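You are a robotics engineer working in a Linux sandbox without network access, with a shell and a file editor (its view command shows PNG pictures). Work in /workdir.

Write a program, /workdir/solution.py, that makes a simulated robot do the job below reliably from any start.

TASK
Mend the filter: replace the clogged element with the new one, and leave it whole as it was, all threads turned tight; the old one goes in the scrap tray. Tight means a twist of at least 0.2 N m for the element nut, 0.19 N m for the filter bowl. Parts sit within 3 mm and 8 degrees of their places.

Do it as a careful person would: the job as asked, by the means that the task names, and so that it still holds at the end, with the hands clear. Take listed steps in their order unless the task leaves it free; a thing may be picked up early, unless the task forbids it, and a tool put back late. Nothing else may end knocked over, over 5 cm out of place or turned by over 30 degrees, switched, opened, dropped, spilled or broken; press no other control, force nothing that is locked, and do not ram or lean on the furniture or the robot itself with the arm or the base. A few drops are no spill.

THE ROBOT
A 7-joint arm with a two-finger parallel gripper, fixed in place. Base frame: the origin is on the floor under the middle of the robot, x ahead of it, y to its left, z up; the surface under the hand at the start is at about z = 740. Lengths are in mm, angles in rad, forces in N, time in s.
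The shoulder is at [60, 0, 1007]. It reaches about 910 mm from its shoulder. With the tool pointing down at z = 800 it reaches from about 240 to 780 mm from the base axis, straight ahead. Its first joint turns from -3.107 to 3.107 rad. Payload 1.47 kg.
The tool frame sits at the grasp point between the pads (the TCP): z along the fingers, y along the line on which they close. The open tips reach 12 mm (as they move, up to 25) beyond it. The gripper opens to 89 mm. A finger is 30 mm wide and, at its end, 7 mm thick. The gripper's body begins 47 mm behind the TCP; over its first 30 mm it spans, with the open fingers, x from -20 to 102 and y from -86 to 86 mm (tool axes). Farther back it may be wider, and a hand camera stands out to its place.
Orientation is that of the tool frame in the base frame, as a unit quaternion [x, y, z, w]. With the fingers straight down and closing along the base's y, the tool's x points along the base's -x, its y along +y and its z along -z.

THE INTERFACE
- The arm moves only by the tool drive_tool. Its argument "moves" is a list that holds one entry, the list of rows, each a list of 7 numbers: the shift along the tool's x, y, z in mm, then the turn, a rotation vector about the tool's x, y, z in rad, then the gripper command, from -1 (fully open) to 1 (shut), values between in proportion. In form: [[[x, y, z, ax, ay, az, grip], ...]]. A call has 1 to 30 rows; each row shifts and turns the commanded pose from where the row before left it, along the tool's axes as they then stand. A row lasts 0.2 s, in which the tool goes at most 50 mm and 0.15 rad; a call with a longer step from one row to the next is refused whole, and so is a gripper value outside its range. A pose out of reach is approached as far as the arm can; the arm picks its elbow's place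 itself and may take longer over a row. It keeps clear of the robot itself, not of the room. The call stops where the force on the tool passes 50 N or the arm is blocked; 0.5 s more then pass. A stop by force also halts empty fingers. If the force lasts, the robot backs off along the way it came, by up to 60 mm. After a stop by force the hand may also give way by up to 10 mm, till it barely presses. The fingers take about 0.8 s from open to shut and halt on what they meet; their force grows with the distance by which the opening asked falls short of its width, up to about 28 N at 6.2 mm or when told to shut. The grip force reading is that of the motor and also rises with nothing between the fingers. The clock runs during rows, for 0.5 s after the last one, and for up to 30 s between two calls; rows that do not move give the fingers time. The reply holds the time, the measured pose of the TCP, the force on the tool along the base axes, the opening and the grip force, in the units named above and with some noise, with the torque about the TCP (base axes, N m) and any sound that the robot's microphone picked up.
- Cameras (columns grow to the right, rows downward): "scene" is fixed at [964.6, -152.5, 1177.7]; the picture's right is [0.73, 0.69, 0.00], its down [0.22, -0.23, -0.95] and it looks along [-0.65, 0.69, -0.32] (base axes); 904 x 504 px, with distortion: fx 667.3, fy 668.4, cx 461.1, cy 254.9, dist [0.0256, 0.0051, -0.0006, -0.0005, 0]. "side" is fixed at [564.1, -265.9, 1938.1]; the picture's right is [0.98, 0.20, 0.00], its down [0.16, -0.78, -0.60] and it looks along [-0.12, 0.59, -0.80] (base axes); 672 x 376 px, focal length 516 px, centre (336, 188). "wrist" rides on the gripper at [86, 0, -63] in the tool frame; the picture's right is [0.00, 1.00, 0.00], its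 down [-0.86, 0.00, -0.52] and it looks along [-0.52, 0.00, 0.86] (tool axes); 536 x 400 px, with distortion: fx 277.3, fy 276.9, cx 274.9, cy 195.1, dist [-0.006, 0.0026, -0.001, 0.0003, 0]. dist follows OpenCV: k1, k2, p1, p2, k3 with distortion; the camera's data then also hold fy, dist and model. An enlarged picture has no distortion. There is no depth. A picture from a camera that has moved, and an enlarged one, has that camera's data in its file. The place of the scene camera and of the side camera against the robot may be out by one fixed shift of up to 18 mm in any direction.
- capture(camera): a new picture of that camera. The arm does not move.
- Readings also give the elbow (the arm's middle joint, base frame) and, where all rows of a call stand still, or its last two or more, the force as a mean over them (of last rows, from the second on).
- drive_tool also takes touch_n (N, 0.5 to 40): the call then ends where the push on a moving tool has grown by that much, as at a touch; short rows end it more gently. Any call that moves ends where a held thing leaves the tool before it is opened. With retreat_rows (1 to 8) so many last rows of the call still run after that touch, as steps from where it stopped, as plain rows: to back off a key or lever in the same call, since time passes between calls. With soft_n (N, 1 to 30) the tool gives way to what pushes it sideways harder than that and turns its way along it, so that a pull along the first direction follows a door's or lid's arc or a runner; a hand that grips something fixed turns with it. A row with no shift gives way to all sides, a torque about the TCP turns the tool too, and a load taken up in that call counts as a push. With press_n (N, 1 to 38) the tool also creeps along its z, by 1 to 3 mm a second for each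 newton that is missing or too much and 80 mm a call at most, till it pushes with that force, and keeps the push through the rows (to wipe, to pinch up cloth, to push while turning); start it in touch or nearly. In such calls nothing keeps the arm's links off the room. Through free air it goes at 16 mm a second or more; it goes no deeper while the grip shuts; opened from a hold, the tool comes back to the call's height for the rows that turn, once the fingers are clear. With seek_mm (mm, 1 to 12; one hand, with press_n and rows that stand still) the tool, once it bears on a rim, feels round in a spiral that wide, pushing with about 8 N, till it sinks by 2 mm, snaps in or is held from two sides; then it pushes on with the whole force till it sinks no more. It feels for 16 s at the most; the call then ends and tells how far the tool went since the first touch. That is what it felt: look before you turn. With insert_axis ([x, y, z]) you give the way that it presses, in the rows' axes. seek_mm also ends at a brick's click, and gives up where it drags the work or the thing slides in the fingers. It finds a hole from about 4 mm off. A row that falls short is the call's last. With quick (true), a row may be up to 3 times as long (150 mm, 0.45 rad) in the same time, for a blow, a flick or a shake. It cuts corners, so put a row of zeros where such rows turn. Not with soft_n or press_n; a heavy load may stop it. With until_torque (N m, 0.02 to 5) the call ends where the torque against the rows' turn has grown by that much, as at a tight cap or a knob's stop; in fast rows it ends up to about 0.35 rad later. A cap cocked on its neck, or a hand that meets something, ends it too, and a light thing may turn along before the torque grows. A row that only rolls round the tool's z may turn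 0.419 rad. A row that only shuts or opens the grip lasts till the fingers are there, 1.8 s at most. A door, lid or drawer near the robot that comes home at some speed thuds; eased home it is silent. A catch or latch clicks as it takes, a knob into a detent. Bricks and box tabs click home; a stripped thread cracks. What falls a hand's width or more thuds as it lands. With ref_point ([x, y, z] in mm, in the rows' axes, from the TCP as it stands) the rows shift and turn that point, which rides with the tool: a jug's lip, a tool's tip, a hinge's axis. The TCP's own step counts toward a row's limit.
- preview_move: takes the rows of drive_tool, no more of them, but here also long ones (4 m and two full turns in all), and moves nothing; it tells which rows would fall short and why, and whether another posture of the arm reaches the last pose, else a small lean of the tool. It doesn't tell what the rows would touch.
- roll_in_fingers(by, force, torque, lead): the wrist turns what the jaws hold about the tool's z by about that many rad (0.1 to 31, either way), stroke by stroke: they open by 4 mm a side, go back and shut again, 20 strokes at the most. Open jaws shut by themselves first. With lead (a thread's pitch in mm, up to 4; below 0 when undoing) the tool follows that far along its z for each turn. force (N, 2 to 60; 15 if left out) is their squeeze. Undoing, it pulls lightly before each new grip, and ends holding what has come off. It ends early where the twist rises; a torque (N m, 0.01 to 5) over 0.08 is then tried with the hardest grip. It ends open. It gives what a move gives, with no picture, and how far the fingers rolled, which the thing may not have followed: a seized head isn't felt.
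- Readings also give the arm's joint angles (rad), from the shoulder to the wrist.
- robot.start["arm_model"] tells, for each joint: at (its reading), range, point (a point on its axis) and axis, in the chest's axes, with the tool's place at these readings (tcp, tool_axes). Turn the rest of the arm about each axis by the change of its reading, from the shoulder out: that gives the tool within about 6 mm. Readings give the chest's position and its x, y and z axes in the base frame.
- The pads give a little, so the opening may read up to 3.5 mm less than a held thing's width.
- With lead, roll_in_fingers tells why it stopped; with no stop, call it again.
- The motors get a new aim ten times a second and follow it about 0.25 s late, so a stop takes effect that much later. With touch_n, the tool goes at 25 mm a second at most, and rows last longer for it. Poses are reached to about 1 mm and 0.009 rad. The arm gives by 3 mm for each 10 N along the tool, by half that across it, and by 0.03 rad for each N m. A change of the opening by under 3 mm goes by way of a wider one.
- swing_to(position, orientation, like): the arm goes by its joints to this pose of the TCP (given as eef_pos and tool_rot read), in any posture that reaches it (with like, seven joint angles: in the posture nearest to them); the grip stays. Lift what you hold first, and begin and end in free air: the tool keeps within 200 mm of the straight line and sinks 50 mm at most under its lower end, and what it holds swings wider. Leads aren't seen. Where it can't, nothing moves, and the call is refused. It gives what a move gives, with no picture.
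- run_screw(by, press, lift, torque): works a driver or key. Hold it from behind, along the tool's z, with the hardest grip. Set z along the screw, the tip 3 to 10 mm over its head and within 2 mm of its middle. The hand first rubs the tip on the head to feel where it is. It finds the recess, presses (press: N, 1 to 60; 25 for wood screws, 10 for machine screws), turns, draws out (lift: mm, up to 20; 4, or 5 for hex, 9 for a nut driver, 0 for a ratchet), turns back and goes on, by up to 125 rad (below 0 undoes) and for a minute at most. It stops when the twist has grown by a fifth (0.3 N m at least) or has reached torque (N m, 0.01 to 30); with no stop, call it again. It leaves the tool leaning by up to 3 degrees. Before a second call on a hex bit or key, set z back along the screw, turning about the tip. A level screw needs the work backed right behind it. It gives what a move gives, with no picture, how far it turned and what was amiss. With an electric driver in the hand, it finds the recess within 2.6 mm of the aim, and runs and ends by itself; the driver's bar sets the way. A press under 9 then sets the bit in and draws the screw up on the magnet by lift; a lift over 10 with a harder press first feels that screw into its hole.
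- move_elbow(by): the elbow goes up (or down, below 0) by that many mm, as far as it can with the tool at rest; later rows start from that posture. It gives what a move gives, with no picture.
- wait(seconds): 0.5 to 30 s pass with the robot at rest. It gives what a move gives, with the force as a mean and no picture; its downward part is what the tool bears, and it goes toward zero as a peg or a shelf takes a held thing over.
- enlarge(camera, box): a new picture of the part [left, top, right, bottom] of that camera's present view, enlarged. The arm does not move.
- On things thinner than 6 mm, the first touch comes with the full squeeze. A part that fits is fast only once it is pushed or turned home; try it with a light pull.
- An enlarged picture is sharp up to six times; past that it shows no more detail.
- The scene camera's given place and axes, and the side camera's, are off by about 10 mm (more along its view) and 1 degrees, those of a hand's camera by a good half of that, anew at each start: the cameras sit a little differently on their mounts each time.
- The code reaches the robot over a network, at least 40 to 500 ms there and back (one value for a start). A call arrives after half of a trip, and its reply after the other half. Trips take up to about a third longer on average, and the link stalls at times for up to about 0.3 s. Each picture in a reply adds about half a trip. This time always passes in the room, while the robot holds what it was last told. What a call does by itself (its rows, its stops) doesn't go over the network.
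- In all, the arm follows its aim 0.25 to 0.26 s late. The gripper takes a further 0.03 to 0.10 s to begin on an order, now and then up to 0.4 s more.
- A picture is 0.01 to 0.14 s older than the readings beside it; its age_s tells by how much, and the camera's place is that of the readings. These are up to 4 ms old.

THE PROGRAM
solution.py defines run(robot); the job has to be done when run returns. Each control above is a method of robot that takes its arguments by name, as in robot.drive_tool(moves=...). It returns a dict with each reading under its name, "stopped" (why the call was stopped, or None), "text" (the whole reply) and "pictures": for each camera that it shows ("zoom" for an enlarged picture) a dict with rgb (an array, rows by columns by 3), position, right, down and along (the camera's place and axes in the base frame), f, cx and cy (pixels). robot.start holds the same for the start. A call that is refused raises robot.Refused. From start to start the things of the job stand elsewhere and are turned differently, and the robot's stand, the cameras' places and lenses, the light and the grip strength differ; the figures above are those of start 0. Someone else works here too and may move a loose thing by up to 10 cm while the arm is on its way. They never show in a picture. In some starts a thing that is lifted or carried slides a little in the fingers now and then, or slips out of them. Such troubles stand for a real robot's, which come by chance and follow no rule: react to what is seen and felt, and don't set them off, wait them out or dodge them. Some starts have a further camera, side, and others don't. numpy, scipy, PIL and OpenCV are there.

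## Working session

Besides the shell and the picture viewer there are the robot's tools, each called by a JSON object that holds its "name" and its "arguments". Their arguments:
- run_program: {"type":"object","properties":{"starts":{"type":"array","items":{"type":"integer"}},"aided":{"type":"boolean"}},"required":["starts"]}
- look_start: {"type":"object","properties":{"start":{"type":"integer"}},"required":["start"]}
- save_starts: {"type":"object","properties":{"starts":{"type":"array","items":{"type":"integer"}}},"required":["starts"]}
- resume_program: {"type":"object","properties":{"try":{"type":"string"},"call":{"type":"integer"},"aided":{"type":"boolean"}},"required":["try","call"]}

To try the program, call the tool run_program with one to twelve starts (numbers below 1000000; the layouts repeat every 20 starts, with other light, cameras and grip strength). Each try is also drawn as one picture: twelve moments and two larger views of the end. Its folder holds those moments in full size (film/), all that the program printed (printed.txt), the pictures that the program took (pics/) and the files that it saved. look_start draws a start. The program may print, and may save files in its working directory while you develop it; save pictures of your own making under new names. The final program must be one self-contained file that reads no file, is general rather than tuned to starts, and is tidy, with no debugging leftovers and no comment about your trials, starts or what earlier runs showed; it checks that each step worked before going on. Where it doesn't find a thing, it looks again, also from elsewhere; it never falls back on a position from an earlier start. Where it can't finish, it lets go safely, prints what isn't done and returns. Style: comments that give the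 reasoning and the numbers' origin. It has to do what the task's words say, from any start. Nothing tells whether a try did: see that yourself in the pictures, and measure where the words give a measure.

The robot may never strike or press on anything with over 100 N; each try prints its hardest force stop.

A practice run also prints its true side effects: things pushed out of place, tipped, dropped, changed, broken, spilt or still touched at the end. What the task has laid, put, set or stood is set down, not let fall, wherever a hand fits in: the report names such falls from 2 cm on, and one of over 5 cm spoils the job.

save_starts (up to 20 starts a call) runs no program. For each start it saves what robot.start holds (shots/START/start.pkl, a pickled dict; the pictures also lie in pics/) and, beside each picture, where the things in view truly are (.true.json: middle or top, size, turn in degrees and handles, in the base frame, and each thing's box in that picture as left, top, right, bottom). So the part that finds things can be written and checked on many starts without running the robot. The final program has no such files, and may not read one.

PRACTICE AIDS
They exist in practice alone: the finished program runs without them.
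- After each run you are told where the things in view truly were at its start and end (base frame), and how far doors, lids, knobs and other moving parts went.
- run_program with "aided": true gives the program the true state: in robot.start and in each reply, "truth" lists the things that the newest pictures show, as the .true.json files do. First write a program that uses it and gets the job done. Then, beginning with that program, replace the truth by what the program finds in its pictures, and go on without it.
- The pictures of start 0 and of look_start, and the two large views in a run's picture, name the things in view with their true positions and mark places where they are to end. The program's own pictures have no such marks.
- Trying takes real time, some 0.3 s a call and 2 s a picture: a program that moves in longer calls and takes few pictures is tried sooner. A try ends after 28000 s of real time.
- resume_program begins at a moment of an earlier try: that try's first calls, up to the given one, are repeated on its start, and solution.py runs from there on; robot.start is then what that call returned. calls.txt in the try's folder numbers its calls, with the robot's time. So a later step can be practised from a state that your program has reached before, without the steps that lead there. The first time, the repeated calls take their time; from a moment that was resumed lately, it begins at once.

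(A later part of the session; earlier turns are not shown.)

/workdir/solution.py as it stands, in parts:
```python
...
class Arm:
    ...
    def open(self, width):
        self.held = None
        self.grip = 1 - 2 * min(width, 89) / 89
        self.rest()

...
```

{"name": "run_program", "arguments": {"starts": [2212,2213,2214,2215,2216,2217,2218,2219,2220,2221,2222,2223]}}

```text
start 2212: the program ran to its end; ended at 1577 s after 716 calls; force stops 0; side effects: none; picture: runs/038_start2212/film.png
truly, at the start (base frame, mm): filter head middle [421.0, 418.0, 787.0], turned -81.0 degrees; new element middle [561.0, 214.0, 759.0], turned 92.0 degrees; element nut middle [421.0, 418.0, 829.0], turned -81.0 degrees; filter bowl middle [421.0, 418.0, 819.0], turned -81.0 degrees; clogged element middle [421.0, 418.0, 803.0], turned -81.0 degrees; scrap tray top [275.0, 613.0, 744.0], turned -45.0 degrees
truly, at the end (base frame, mm): filter head middle [422.0, 418.0, 787.0], turned -82.0 degrees; new element middle [423.0, 418.0, 803.0], turned 151.0 degrees; element nut middle [422.0, 418.0, 829.0], turned -132.0 degrees; filter bowl middle [422.0, 418.0, 819.0], turned 129.0 degrees; clogged element middle [271.0, 619.0, 763.0], turned -58.0 degrees; scrap tray middle [275.0, 613.0, 755.0], turned -45.0 degrees; filter leaflet middle [767.0, 481.0, 873.0], turned -24.0 degrees
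element nut: 0.41 N m measured, 0.2 asked
filter bowl: 0.39 N m measured, 0.19 asked
the filter is mended

start 2213: the program ran to its end; ended at 1812 s after 794 calls; force stops 0; side effects: none; picture: runs/038_start2213/film.png
truly, at the start (base frame, mm): filter head middle [425.0, 290.0, 787.0], turned -54.0 degrees; new element middle [511.0, 458.0, 759.0], turned 66.0 degrees; element nut middle [425.0, 290.0, 829.0], turned -54.0 degrees; filter bowl middle [425.0, 290.0, 819.0], turned -54.0 degrees; clogged element middle [425.0, 290.0, 803.0], turned -54.0 degrees; scrap tray top [275.0, 613.0, 744.0], turned -45.0 degrees
truly, at the end (base frame, mm): filter head middle [426.0, 291.0, 787.0], turned -55.0 degrees; new element middle [426.0, 291.0, 803.0], turned 74.0 degrees; element nut middle [426.0, 291.0, 829.0], turned 144.0 degrees; filter bowl middle [426.0, 291.0, 819.0], turned 52.0 degrees; clogged element middle [270.0, 620.0, 763.0], turned -75.0 degrees; scrap tray top [275.0, 613.0, 744.0], turned -45.0 degrees; filter leaflet middle [698.0, 584.0, 873.0], turned -28.0 degrees; scrap tray middle [275.0, 613.0, 755.0], turned -45.0 degrees
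the element nut slipped out of the fingers
the element nut slipped out of the fingers
element nut: 0.40 N m measured, 0.2 asked
filter bowl: 0.38 N m measured, 0.19 asked
the filter is mended

start 2214: the program ran to its end; ended at 1190 s after 527 calls; force stops 0; side effects: none; picture: runs/038_start2214/film.png
truly, at the start (base frame, mm): filter head middle [414.0, 400.0, 787.0], turned -126.0 degrees; new element middle [564.0, 332.0, 759.0], turned 11.0 degrees; element nut middle [414.0, 400.0, 829.0], turned -126.0 degrees; filter bowl middle [414.0, 400.0, 819.0], turned -126.0 degrees; clogged element middle [414.0, 400.0, 803.0], turned -126.0 degrees; scrap tray top [275.0, 684.0, 744.0], turned -45.0 degrees
truly, at the end (base frame, mm): filter head middle [415.0, 400.0, 787.0], turned -126.0 degrees; new element middle [415.0, 401.0, 803.0], turned -152.0 degrees; element nut middle [415.0, 400.0, 829.0], turned -93.0 degrees; filter bowl middle [415.0, 400.0, 819.0], turned 85.0 degrees; clogged element middle [278.0, 687.0, 763.0], turned -103.0 degrees; scrap tray top [275.0, 684.0, 744.0], turned -45.0 degrees; filter leaflet middle [665.0, 523.0, 873.0], turned -44.0 degrees; scrap tray middle [275.0, 684.0, 755.0], turned -45.0 degrees
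element nut: 0.40 N m measured, 0.2 asked
filter bowl: 0.41 N m measured, 0.19 asked
the filter is mended

start 2215: the program ran to its end; ended at 1596 s after 690 calls; force stops 0; side effects: none; picture: runs/038_start2215/film.png
truly, at the start (base frame, mm): filter head middle [437.0, 40.0, 787.0], turned -94.0 degrees; new element middle [505.0, -136.0, 759.0], turned 39.0 degrees; element nut middle [437.0, 40.0, 829.0], turned -94.0 degrees; filter bowl middle [437.0, 40.0, 819.0], turned -94.0 degrees; clogged element middle [437.0, 40.0, 803.0], turned -94.0 degrees; scrap tray top [528.0, 389.0, 744.0], turned -90.0 degrees; scrap tray middle [528.0, 389.0, 755.0], turned -90.0 degrees
truly, at the end (base frame, mm): filter head middle [438.0, 41.0, 787.0], turned -95.0 degrees; new element middle [437.0, 41.0, 803.0], turned -147.0 degrees; element nut middle [438.0, 41.0, 829.0], turned -99.0 degrees; filter bowl middle [438.0, 41.0, 819.0], turned 111.0 degrees; clogged element middle [523.0, 386.0, 763.0], turned -108.0 degrees; scrap tray top [528.0, 389.0, 744.0], turned -90.0 degrees; filter leaflet middle [784.0, 117.0, 873.0], turned -77.0 degrees; scrap tray middle [528.0, 389.0, 755.0], turned -90.0 degrees
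element nut: 0.33 N m measured, 0.2 asked
filter bowl: 0.38 N m measured, 0.19 asked
the filter is mended

start 2216: the program ran to its end; ended at 1324 s after 546 calls; force stops 0; side effects: none; picture: runs/038_start2216/film.png
truly, at the start (base frame, mm): filter head middle [423.0, 575.0, 787.0], turned -17.0 degrees; new element middle [531.0, 413.0, 759.0], turned 114.0 degrees; element nut middle [423.0, 575.0, 829.0], turned -17.0 degrees; filter bowl middle [423.0, 575.0, 819.0], turned -17.0 degrees; clogged element middle [423.0, 575.0, 803.0], turned -17.0 degrees; scrap tray top [240.0, 719.0, 744.0], turned -45.0 degrees
truly, at the end (base frame, mm): filter head middle [424.0, 575.0, 787.0], turned -18.0 degrees; new element middle [424.0, 574.0, 803.0], turned -116.0 degrees; element nut middle [424.0, 575.0, 829.0], turned 134.0 degrees; filter bowl middle [424.0, 575.0, 819.0], turned -177.0 degrees; clogged element middle [249.0, 729.0, 763.0], turned -138.0 degrees; scrap tray top [240.0, 719.0, 744.0], turned -45.0 degrees; scrap tray middle [240.0, 719.0, 755.0], turned -45.0 degrees; filter leaflet middle [680.0, 730.0, 873.0], turned -49.0 degrees
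element nut: 0.42 N m measured, 0.2 asked
filter bowl: 0.38 N m measured, 0.19 asked
the filter is mended

start 2217: the program ran to its end; ended at 1628 s after 752 calls; force stops 0; side effects: none; picture: runs/038_start2217/film.png
truly, at the start (base frame, mm): filter head middle [581.0, 37.0, 787.0], turned -80.0 degrees; new element middle [561.0, -143.0, 759.0], turned 105.0 degrees; element nut middle [581.0, 37.0, 829.0], turned -80.0 degrees; filter bowl middle [581.0, 37.0, 819.0], turned -80.0 degrees; clogged element middle [581.0, 37.0, 803.0], turned -80.0 degrees; scrap tray top [578.0, 289.0, 744.0], turned -90.0 degrees
truly, at the end (base frame, mm): filter head middle [579.0, 37.0, 787.0], turned -81.0 degrees; new element middle [579.0, 36.0, 803.0], turned -106.0 degrees; element nut middle [579.0, 37.0, 829.0], turned 169.0 degrees; filter bowl middle [579.0, 37.0, 819.0], turned -38.0 degrees; clogged element middle [576.0, 289.0, 763.0], turned -56.0 degrees; scrap tray top [578.0, 289.0, 744.0], turned -90.0 degrees; filter leaflet middle [819.0, 93.0, 873.0], turned -75.0 degrees; scrap tray middle [578.0, 289.0, 755.0], turned -90.0 degrees
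element nut: 0.37 N m measured, 0.2 asked
filter bowl: 0.40 N m measured, 0.19 asked
the filter is mended

start 2218: the program ran to its end; ended at 1520 s after 668 calls; force stops 0; side effects: none; picture: runs/038_start2218/film.png
truly, at the start (base frame, mm): filter head middle [587.0, 137.0, 787.0], turned -18.0 degrees; new element middle [500.0, -86.0, 759.0], turned 119.0 degrees; element nut middle [587.0, 137.0, 829.0], turned -18.0 degrees; filter bowl middle [587.0, 137.0, 819.0], turned -18.0 degrees; clogged element middle [587.0, 137.0, 803.0], turned -18.0 degrees; scrap tray top [578.0, 339.0, 744.0], turned -90.0 degrees
truly, at the end (base frame, mm): filter head middle [587.0, 137.0, 787.0], turned -18.0 degrees; new element middle [587.0, 137.0, 803.0], turned 13.0 degrees; element nut middle [587.0, 137.0, 829.0], turned -126.0 degrees; filter bowl middle [587.0, 137.0, 819.0], turned -114.0 degrees; clogged element middle [578.0, 337.0, 763.0], turned 2.0 degrees; scrap tray top [578.0, 339.0, 744.0], turned -90.0 degrees; scrap tray middle [578.0, 339.0, 755.0], turned -90.0 degrees; filter leaflet middle [863.0, 133.0, 873.0], turned -86.0 degrees
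the filter bowl slipped out of the fingers
element nut: 0.42 N m measured, 0.2 asked
filter bowl: 0.39 N m measured, 0.19 asked
the filter is mended

start 2219: the program ran to its end; ended at 1727 s after 735 calls; force stops 0; side effects: none; picture: runs/038_start2219/film.png
truly, at the start (base frame, mm): filter head middle [601.0, -72.0, 787.0], turned -54.0 degrees; new element middle [456.0, -96.0, 759.0], turned 41.0 degrees; element nut middle [601.0, -72.0, 829.0], turned -54.0 degrees; filter bowl middle [601.0, -72.0, 819.0], turned -54.0 degrees; clogged element middle [601.0, -72.0, 803.0], turned -54.0 degrees; scrap tray top [578.0, 239.0, 744.0], turned -90.0 degrees
truly, at the end (base frame, mm): filter head middle [601.0, -73.0, 787.0], turned -55.0 degrees; new element middle [601.0, -73.0, 803.0], turned -64.0 degrees; element nut middle [601.0, -73.0, 829.0], turned 150.0 degrees; filter bowl middle [601.0, -73.0, 819.0], turned 145.0 degrees; clogged element middle [577.0, 234.0, 763.0], turned 132.0 degrees; scrap tray top [578.0, 239.0, 744.0], turned -90.0 degrees; filter leaflet middle [881.0, -49.0, 873.0], turned -75.0 degrees; scrap tray middle [578.0, 239.0, 755.0], turned -90.0 degrees
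element nut: 0.39 N m measured, 0.2 asked
filter bowl: 0.39 N m measured, 0.19 asked
the filter is mended

start 2220: the program ran to its end; ended at 1886 s after 764 calls; force stops 0; side effects: none; picture: runs/038_start2220/film.png
truly, at the start (base frame, mm): filter head middle [307.0, 389.0, 787.0], turned -11.0 degrees; new element middle [578.0, 382.0, 759.0], turned 43.0 degrees; element nut middle [307.0, 389.0, 829.0], turned -11.0 degrees; filter bowl middle [307.0, 389.0, 819.0], turned -11.0 degrees; clogged element middle [307.0, 389.0, 803.0], turned -11.0 degrees; scrap tray top [240.0, 648.0, 744.0], turned -45.0 degrees; scrap tray middle [240.0, 648.0, 755.0], turned -45.0 degrees
truly, at the end (base frame, mm): filter head middle [307.0, 390.0, 787.0], turned -12.0 degrees; new element middle [307.0, 391.0, 803.0], turned 110.0 degrees; element nut middle [307.0, 390.0, 829.0], turned 11.0 degrees; filter bowl middle [307.0, 390.0, 819.0], turned 31.0 degrees; clogged element middle [234.0, 649.0, 763.0], turned -55.0 degrees; scrap tray top [240.0, 648.0, 744.0], turned -45.0 degrees; scrap tray middle [240.0, 648.0, 755.0], turned -45.0 degrees
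element nut: 0.39 N m measured, 0.2 asked
filter bowl: 0.39 N m measured, 0.19 asked
the filter is mended

start 2221: the program ran to its end; ended at 1817 s after 755 calls; force stops 0; side effects: none; picture: runs/038_start2221/film.png
truly, at the start (base frame, mm): filter head middle [396.0, 366.0, 787.0], turned -92.0 degrees; new element middle [634.0, 355.0, 759.0], turned 16.0 degrees; element nut middle [396.0, 366.0, 829.0], turned -92.0 degrees; filter bowl middle [396.0, 366.0, 819.0], turned -92.0 degrees; clogged element middle [396.0, 366.0, 803.0], turned -92.0 degrees; scrap tray top [240.0, 648.0, 744.0], turned -45.0 degrees
truly, at the end (base frame, mm): filter head middle [397.0, 365.0, 787.0], turned -93.0 degrees; new element middle [397.0, 364.0, 803.0], turned 30.0 degrees; element nut middle [397.0, 365.0, 829.0], turned -72.0 degrees; filter bowl middle [397.0, 365.0, 819.0], turned 33.0 degrees; clogged element middle [236.0, 649.0, 763.0], turned -67.0 degrees; scrap tray top [240.0, 648.0, 744.0], turned -45.0 degrees; scrap tray middle [240.0, 648.0, 755.0], turned -45.0 degrees; filter leaflet middle [593.0, 717.0, 873.0], turned -60.0 degrees
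element nut: 0.37 N m measured, 0.2 asked
filter bowl: 0.40 N m measured, 0.19 asked
the filter is mended

start 2222: the program ran to its end; ended at 1257 s after 525 calls; force stops 0; side effects: none; picture: runs/038_start2222/film.png
truly, at the start (base frame, mm): filter head middle [363.0, 590.0, 787.0], turned 3.0 degrees; new element middle [480.0, 498.0, 759.0], turned -20.0 degrees; element nut middle [363.0, 590.0, 829.0], turned 3.0 degrees; filter bowl middle [363.0, 590.0, 819.0], turned 3.0 degrees; clogged element middle [363.0, 590.0, 803.0], turned 3.0 degrees; scrap tray top [169.0, 719.0, 744.0], turned -45.0 degrees
truly, at the end (base frame, mm): filter head middle [364.0, 591.0, 787.0], turned 3.0 degrees; new element middle [364.0, 591.0, 803.0], turned -149.0 degrees; element nut middle [364.0, 591.0, 829.0], turned -94.0 degrees; filter bowl middle [364.0, 591.0, 819.0], turned 144.0 degrees; clogged element middle [170.0, 725.0, 763.0], turned -136.0 degrees; scrap tray top [169.0, 719.0, 744.0], turned -45.0 degrees; scrap tray middle [169.0, 719.0, 755.0], turned -45.0 degrees; filter leaflet middle [572.0, 810.0, 873.0], turned -47.0 degrees
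element nut: 0.40 N m measured, 0.2 asked
filter bowl: 0.42 N m measured, 0.19 asked
the filter is mended

start 2223: the program ran to its end; ended at 1583 s after 719 calls; force stops 0; side effects: none; picture: runs/038_start2223/film.png
truly, at the start (base frame, mm): filter head middle [466.0, 45.0, 787.0], turned -71.0 degrees; new element middle [519.0, -120.0, 759.0], turned -152.0 degrees; element nut middle [466.0, 45.0, 829.0], turned -71.0 degrees; filter bowl middle [466.0, 45.0, 819.0], turned -71.0 degrees; clogged element middle [466.0, 45.0, 803.0], turned -71.0 degrees; scrap tray top [578.0, 239.0, 744.0], turned -90.0 degrees; filter leaflet middle [732.0, -181.0, 873.0], turned -82.0 degrees
truly, at the end (base frame, mm): filter head middle [466.0, 45.0, 787.0], turned -72.0 degrees; new element middle [467.0, 45.0, 803.0], turned 51.0 degrees; element nut middle [466.0, 45.0, 829.0], turned -172.0 degrees; filter bowl middle [466.0, 45.0, 819.0], turned 132.0 degrees; clogged element middle [577.0, 241.0, 763.0], turned -134.0 degrees; scrap tray top [578.0, 239.0, 744.0], turned -90.0 degrees; scrap tray middle [578.0, 239.0, 755.0], turned -90.0 degrees; filter leaflet middle [732.0, -181.0, 873.0], turned -82.0 degrees
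element nut: 0.39 N m measured, 0.2 asked
filter bowl: 0.39 N m measured, 0.19 asked
the filter is mended
```

View /workdir/runs/038_start2213/film.png

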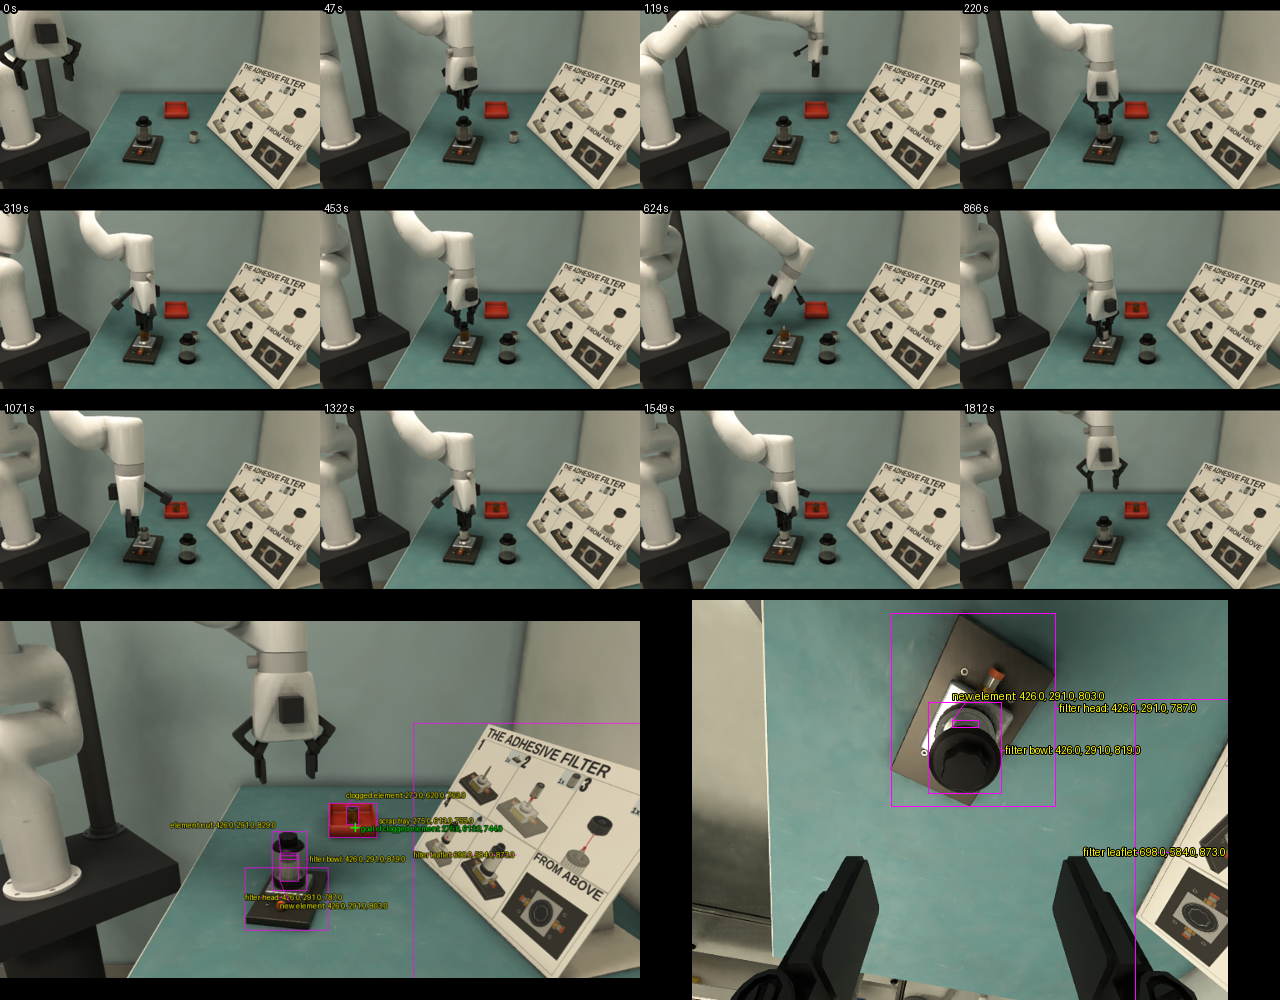

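View /workdir/runs/038_start2218/film.png

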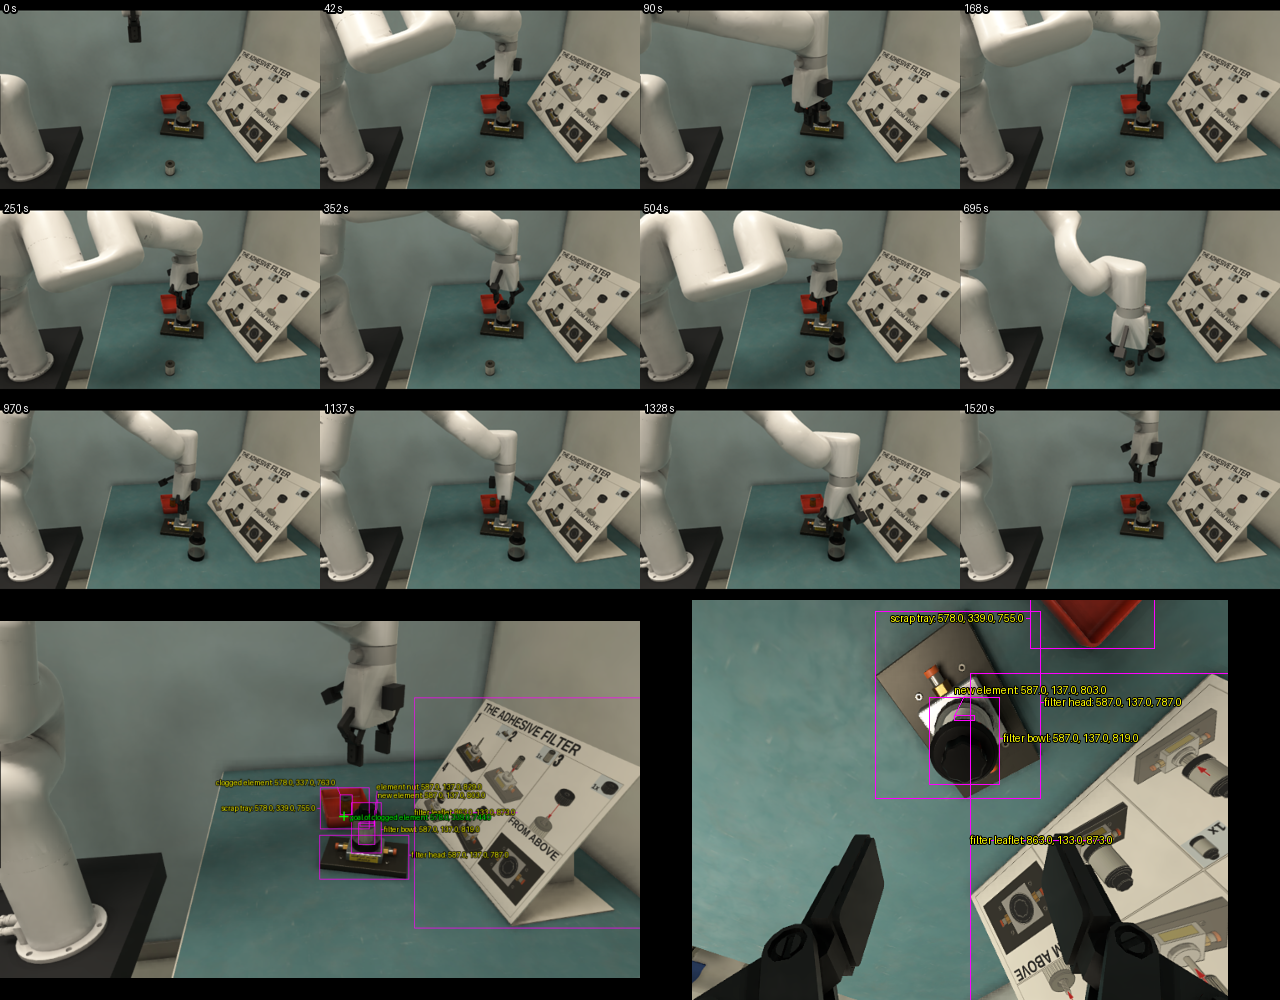

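```bash
cd /workdir && ls runs/038_start2213 runs/038_start2213/film && cmp solution.py solution_036.py && echo same && for d in runs/038_*; do echo "$d: $(grep -ciE 'thud|crack' $d/calls.txt)"; done; grep -iE 'thud|crack' runs/038_*/calls.txt | cut -c1-300; head -5 runs/038_start2213/calls.txt | cut -c1-300
```

```text
runs/038_start2213:
calls.txt
film
film.png
pics
printed.txt
solution.py

runs/038_start2213/film:
00_0s.png
01_47s.png
02_119s.png
03_220s.png
04_319s.png
05_453s.png
06_624s.png
07_866s.png
08_1071s.png
09_1322s.png
10_1549s.png
11_1812s.png
same
runs/038_start2212: 0
runs/038_start2213: 0
runs/038_start2214: 0
runs/038_start2215: 0
runs/038_start2216: 0
runs/038_start2217: 0
runs/038_start2218: 0
runs/038_start2219: 0
runs/038_start2220: 0
runs/038_start2221: 0
runs/038_start2222: 0
runs/038_start2223: 0
1 0.1 s capture
2 24.2 s drive_tool
3 24.3 s capture
4 28.7 s drive_tool
5 29.9 s drive_tool
```

```bash
cd /workdir && cmp solution.py runs/038_start2213/solution.py && echo "solution.py is the tried one" && grep -nE "truth|open\(['\"]|pickle|imwrite|savez|TODO" solution.py; python - <<'E'
import glob
from PIL import Image, ImageDraw
ds=sorted(glob.glob('runs/038_start*'))
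W,H=480,330
sheet=Image.new('RGB',(W*4,H*3))
for k,d in enumerate(ds):
    f=sorted(glob.glob(d+'/film/11_*'))[0]
    im=Image.open(f).convert('RGB'); w,h=im.size
    im=im.crop((int(w*.2),int(h*.15),int(w*.85),int(h*.95))).resize((W,H),Image.LANCZOS)
    ImageDraw.Draw(im).text((5,5),d[-4:],fill='yellow')
    sheet.paste(im,(k%4*W,k//4*H))
sheet.save('dev/ends_038.png')
E
for d in runs/038_*; do echo "$d: $(tr '\n' '|' < $d/printed.txt)"; done
```

```text
solution.py is the tried one
runs/038_start2212: element nut: 0.41 N m measured, 0.2 asked|filter bowl: 0.39 N m measured, 0.19 asked|the filter is mended|
runs/038_start2213: the element nut slipped out of the fingers|the element nut slipped out of the fingers|element nut: 0.40 N m measured, 0.2 asked|filter bowl: 0.38 N m measured, 0.19 asked|the filter is mended|
runs/038_start2214: element nut: 0.40 N m measured, 0.2 asked|filter bowl: 0.41 N m measured, 0.19 asked|the filter is mended|
runs/038_start2215: element nut: 0.33 N m measured, 0.2 asked|filter bowl: 0.38 N m measured, 0.19 asked|the filter is mended|
runs/038_start2216: element nut: 0.42 N m measured, 0.2 asked|filter bowl: 0.38 N m measured, 0.19 asked|the filter is mended|
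runs/038_start2217: element nut: 0.37 N m measured, 0.2 asked|filter bowl: 0.40 N m measured, 0.19 asked|the filter is mended|
runs/038_start2218: the filter bowl slipped out of the fingers|element nut: 0.42 N m measured, 0.2 asked|filter bowl: 0.39 N m measured, 0.19 asked|the filter is mended|
runs/038_start2219: element nut: 0.39 N m measured, 0.2 asked|filter bowl: 0.39 N m measured, 0.19 asked|the filter is mended|
runs/038_start2220: element nut: 0.39 N m measured, 0.2 asked|filter bowl: 0.39 N m measured, 0.19 asked|the filter is mended|
runs/038_start2221: element nut: 0.37 N m measured, 0.2 asked|filter bowl: 0.40 N m measured, 0.19 asked|the filter is mended|
runs/038_start2222: element nut: 0.40 N m measured, 0.2 asked|filter bowl: 0.42 N m measured, 0.19 asked|the filter is mended|
runs/038_start2223: element nut: 0.39 N m measured, 0.2 asked|filter bowl: 0.39 N m measured, 0.19 asked|the filter is mended|
```

View /workdir/dev/ends_038.png

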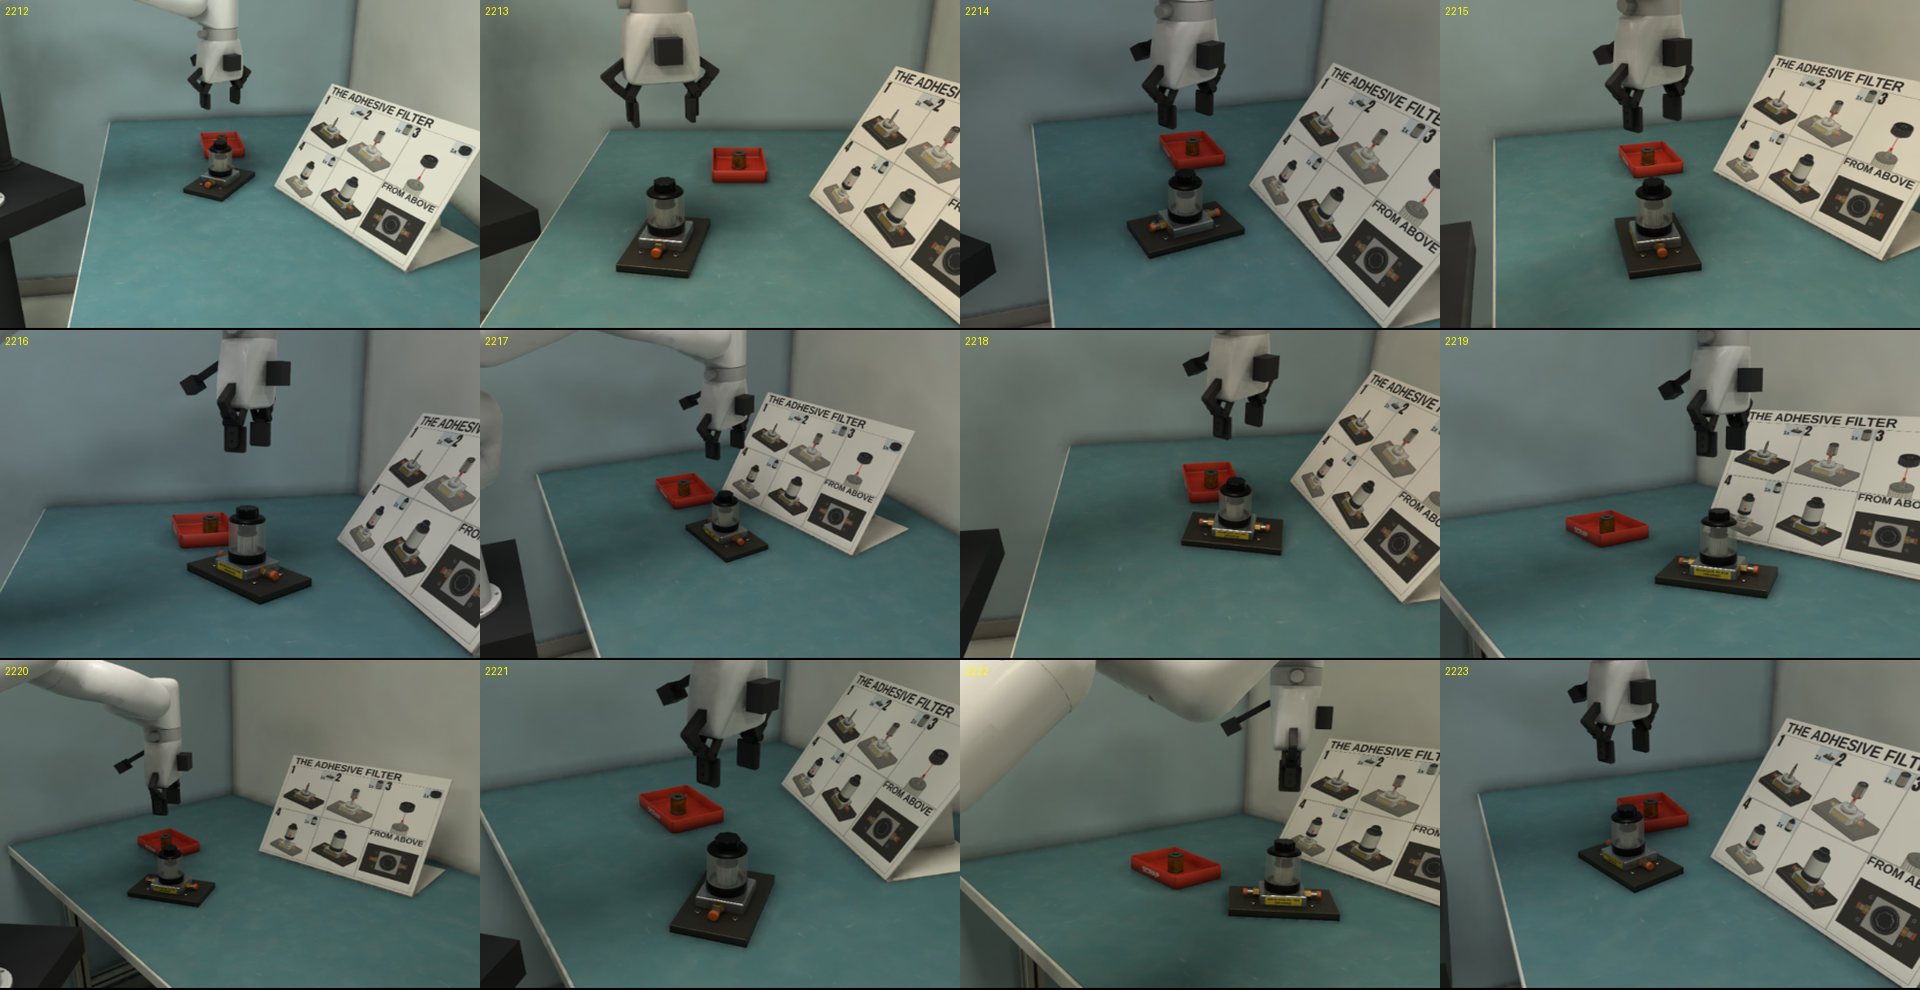

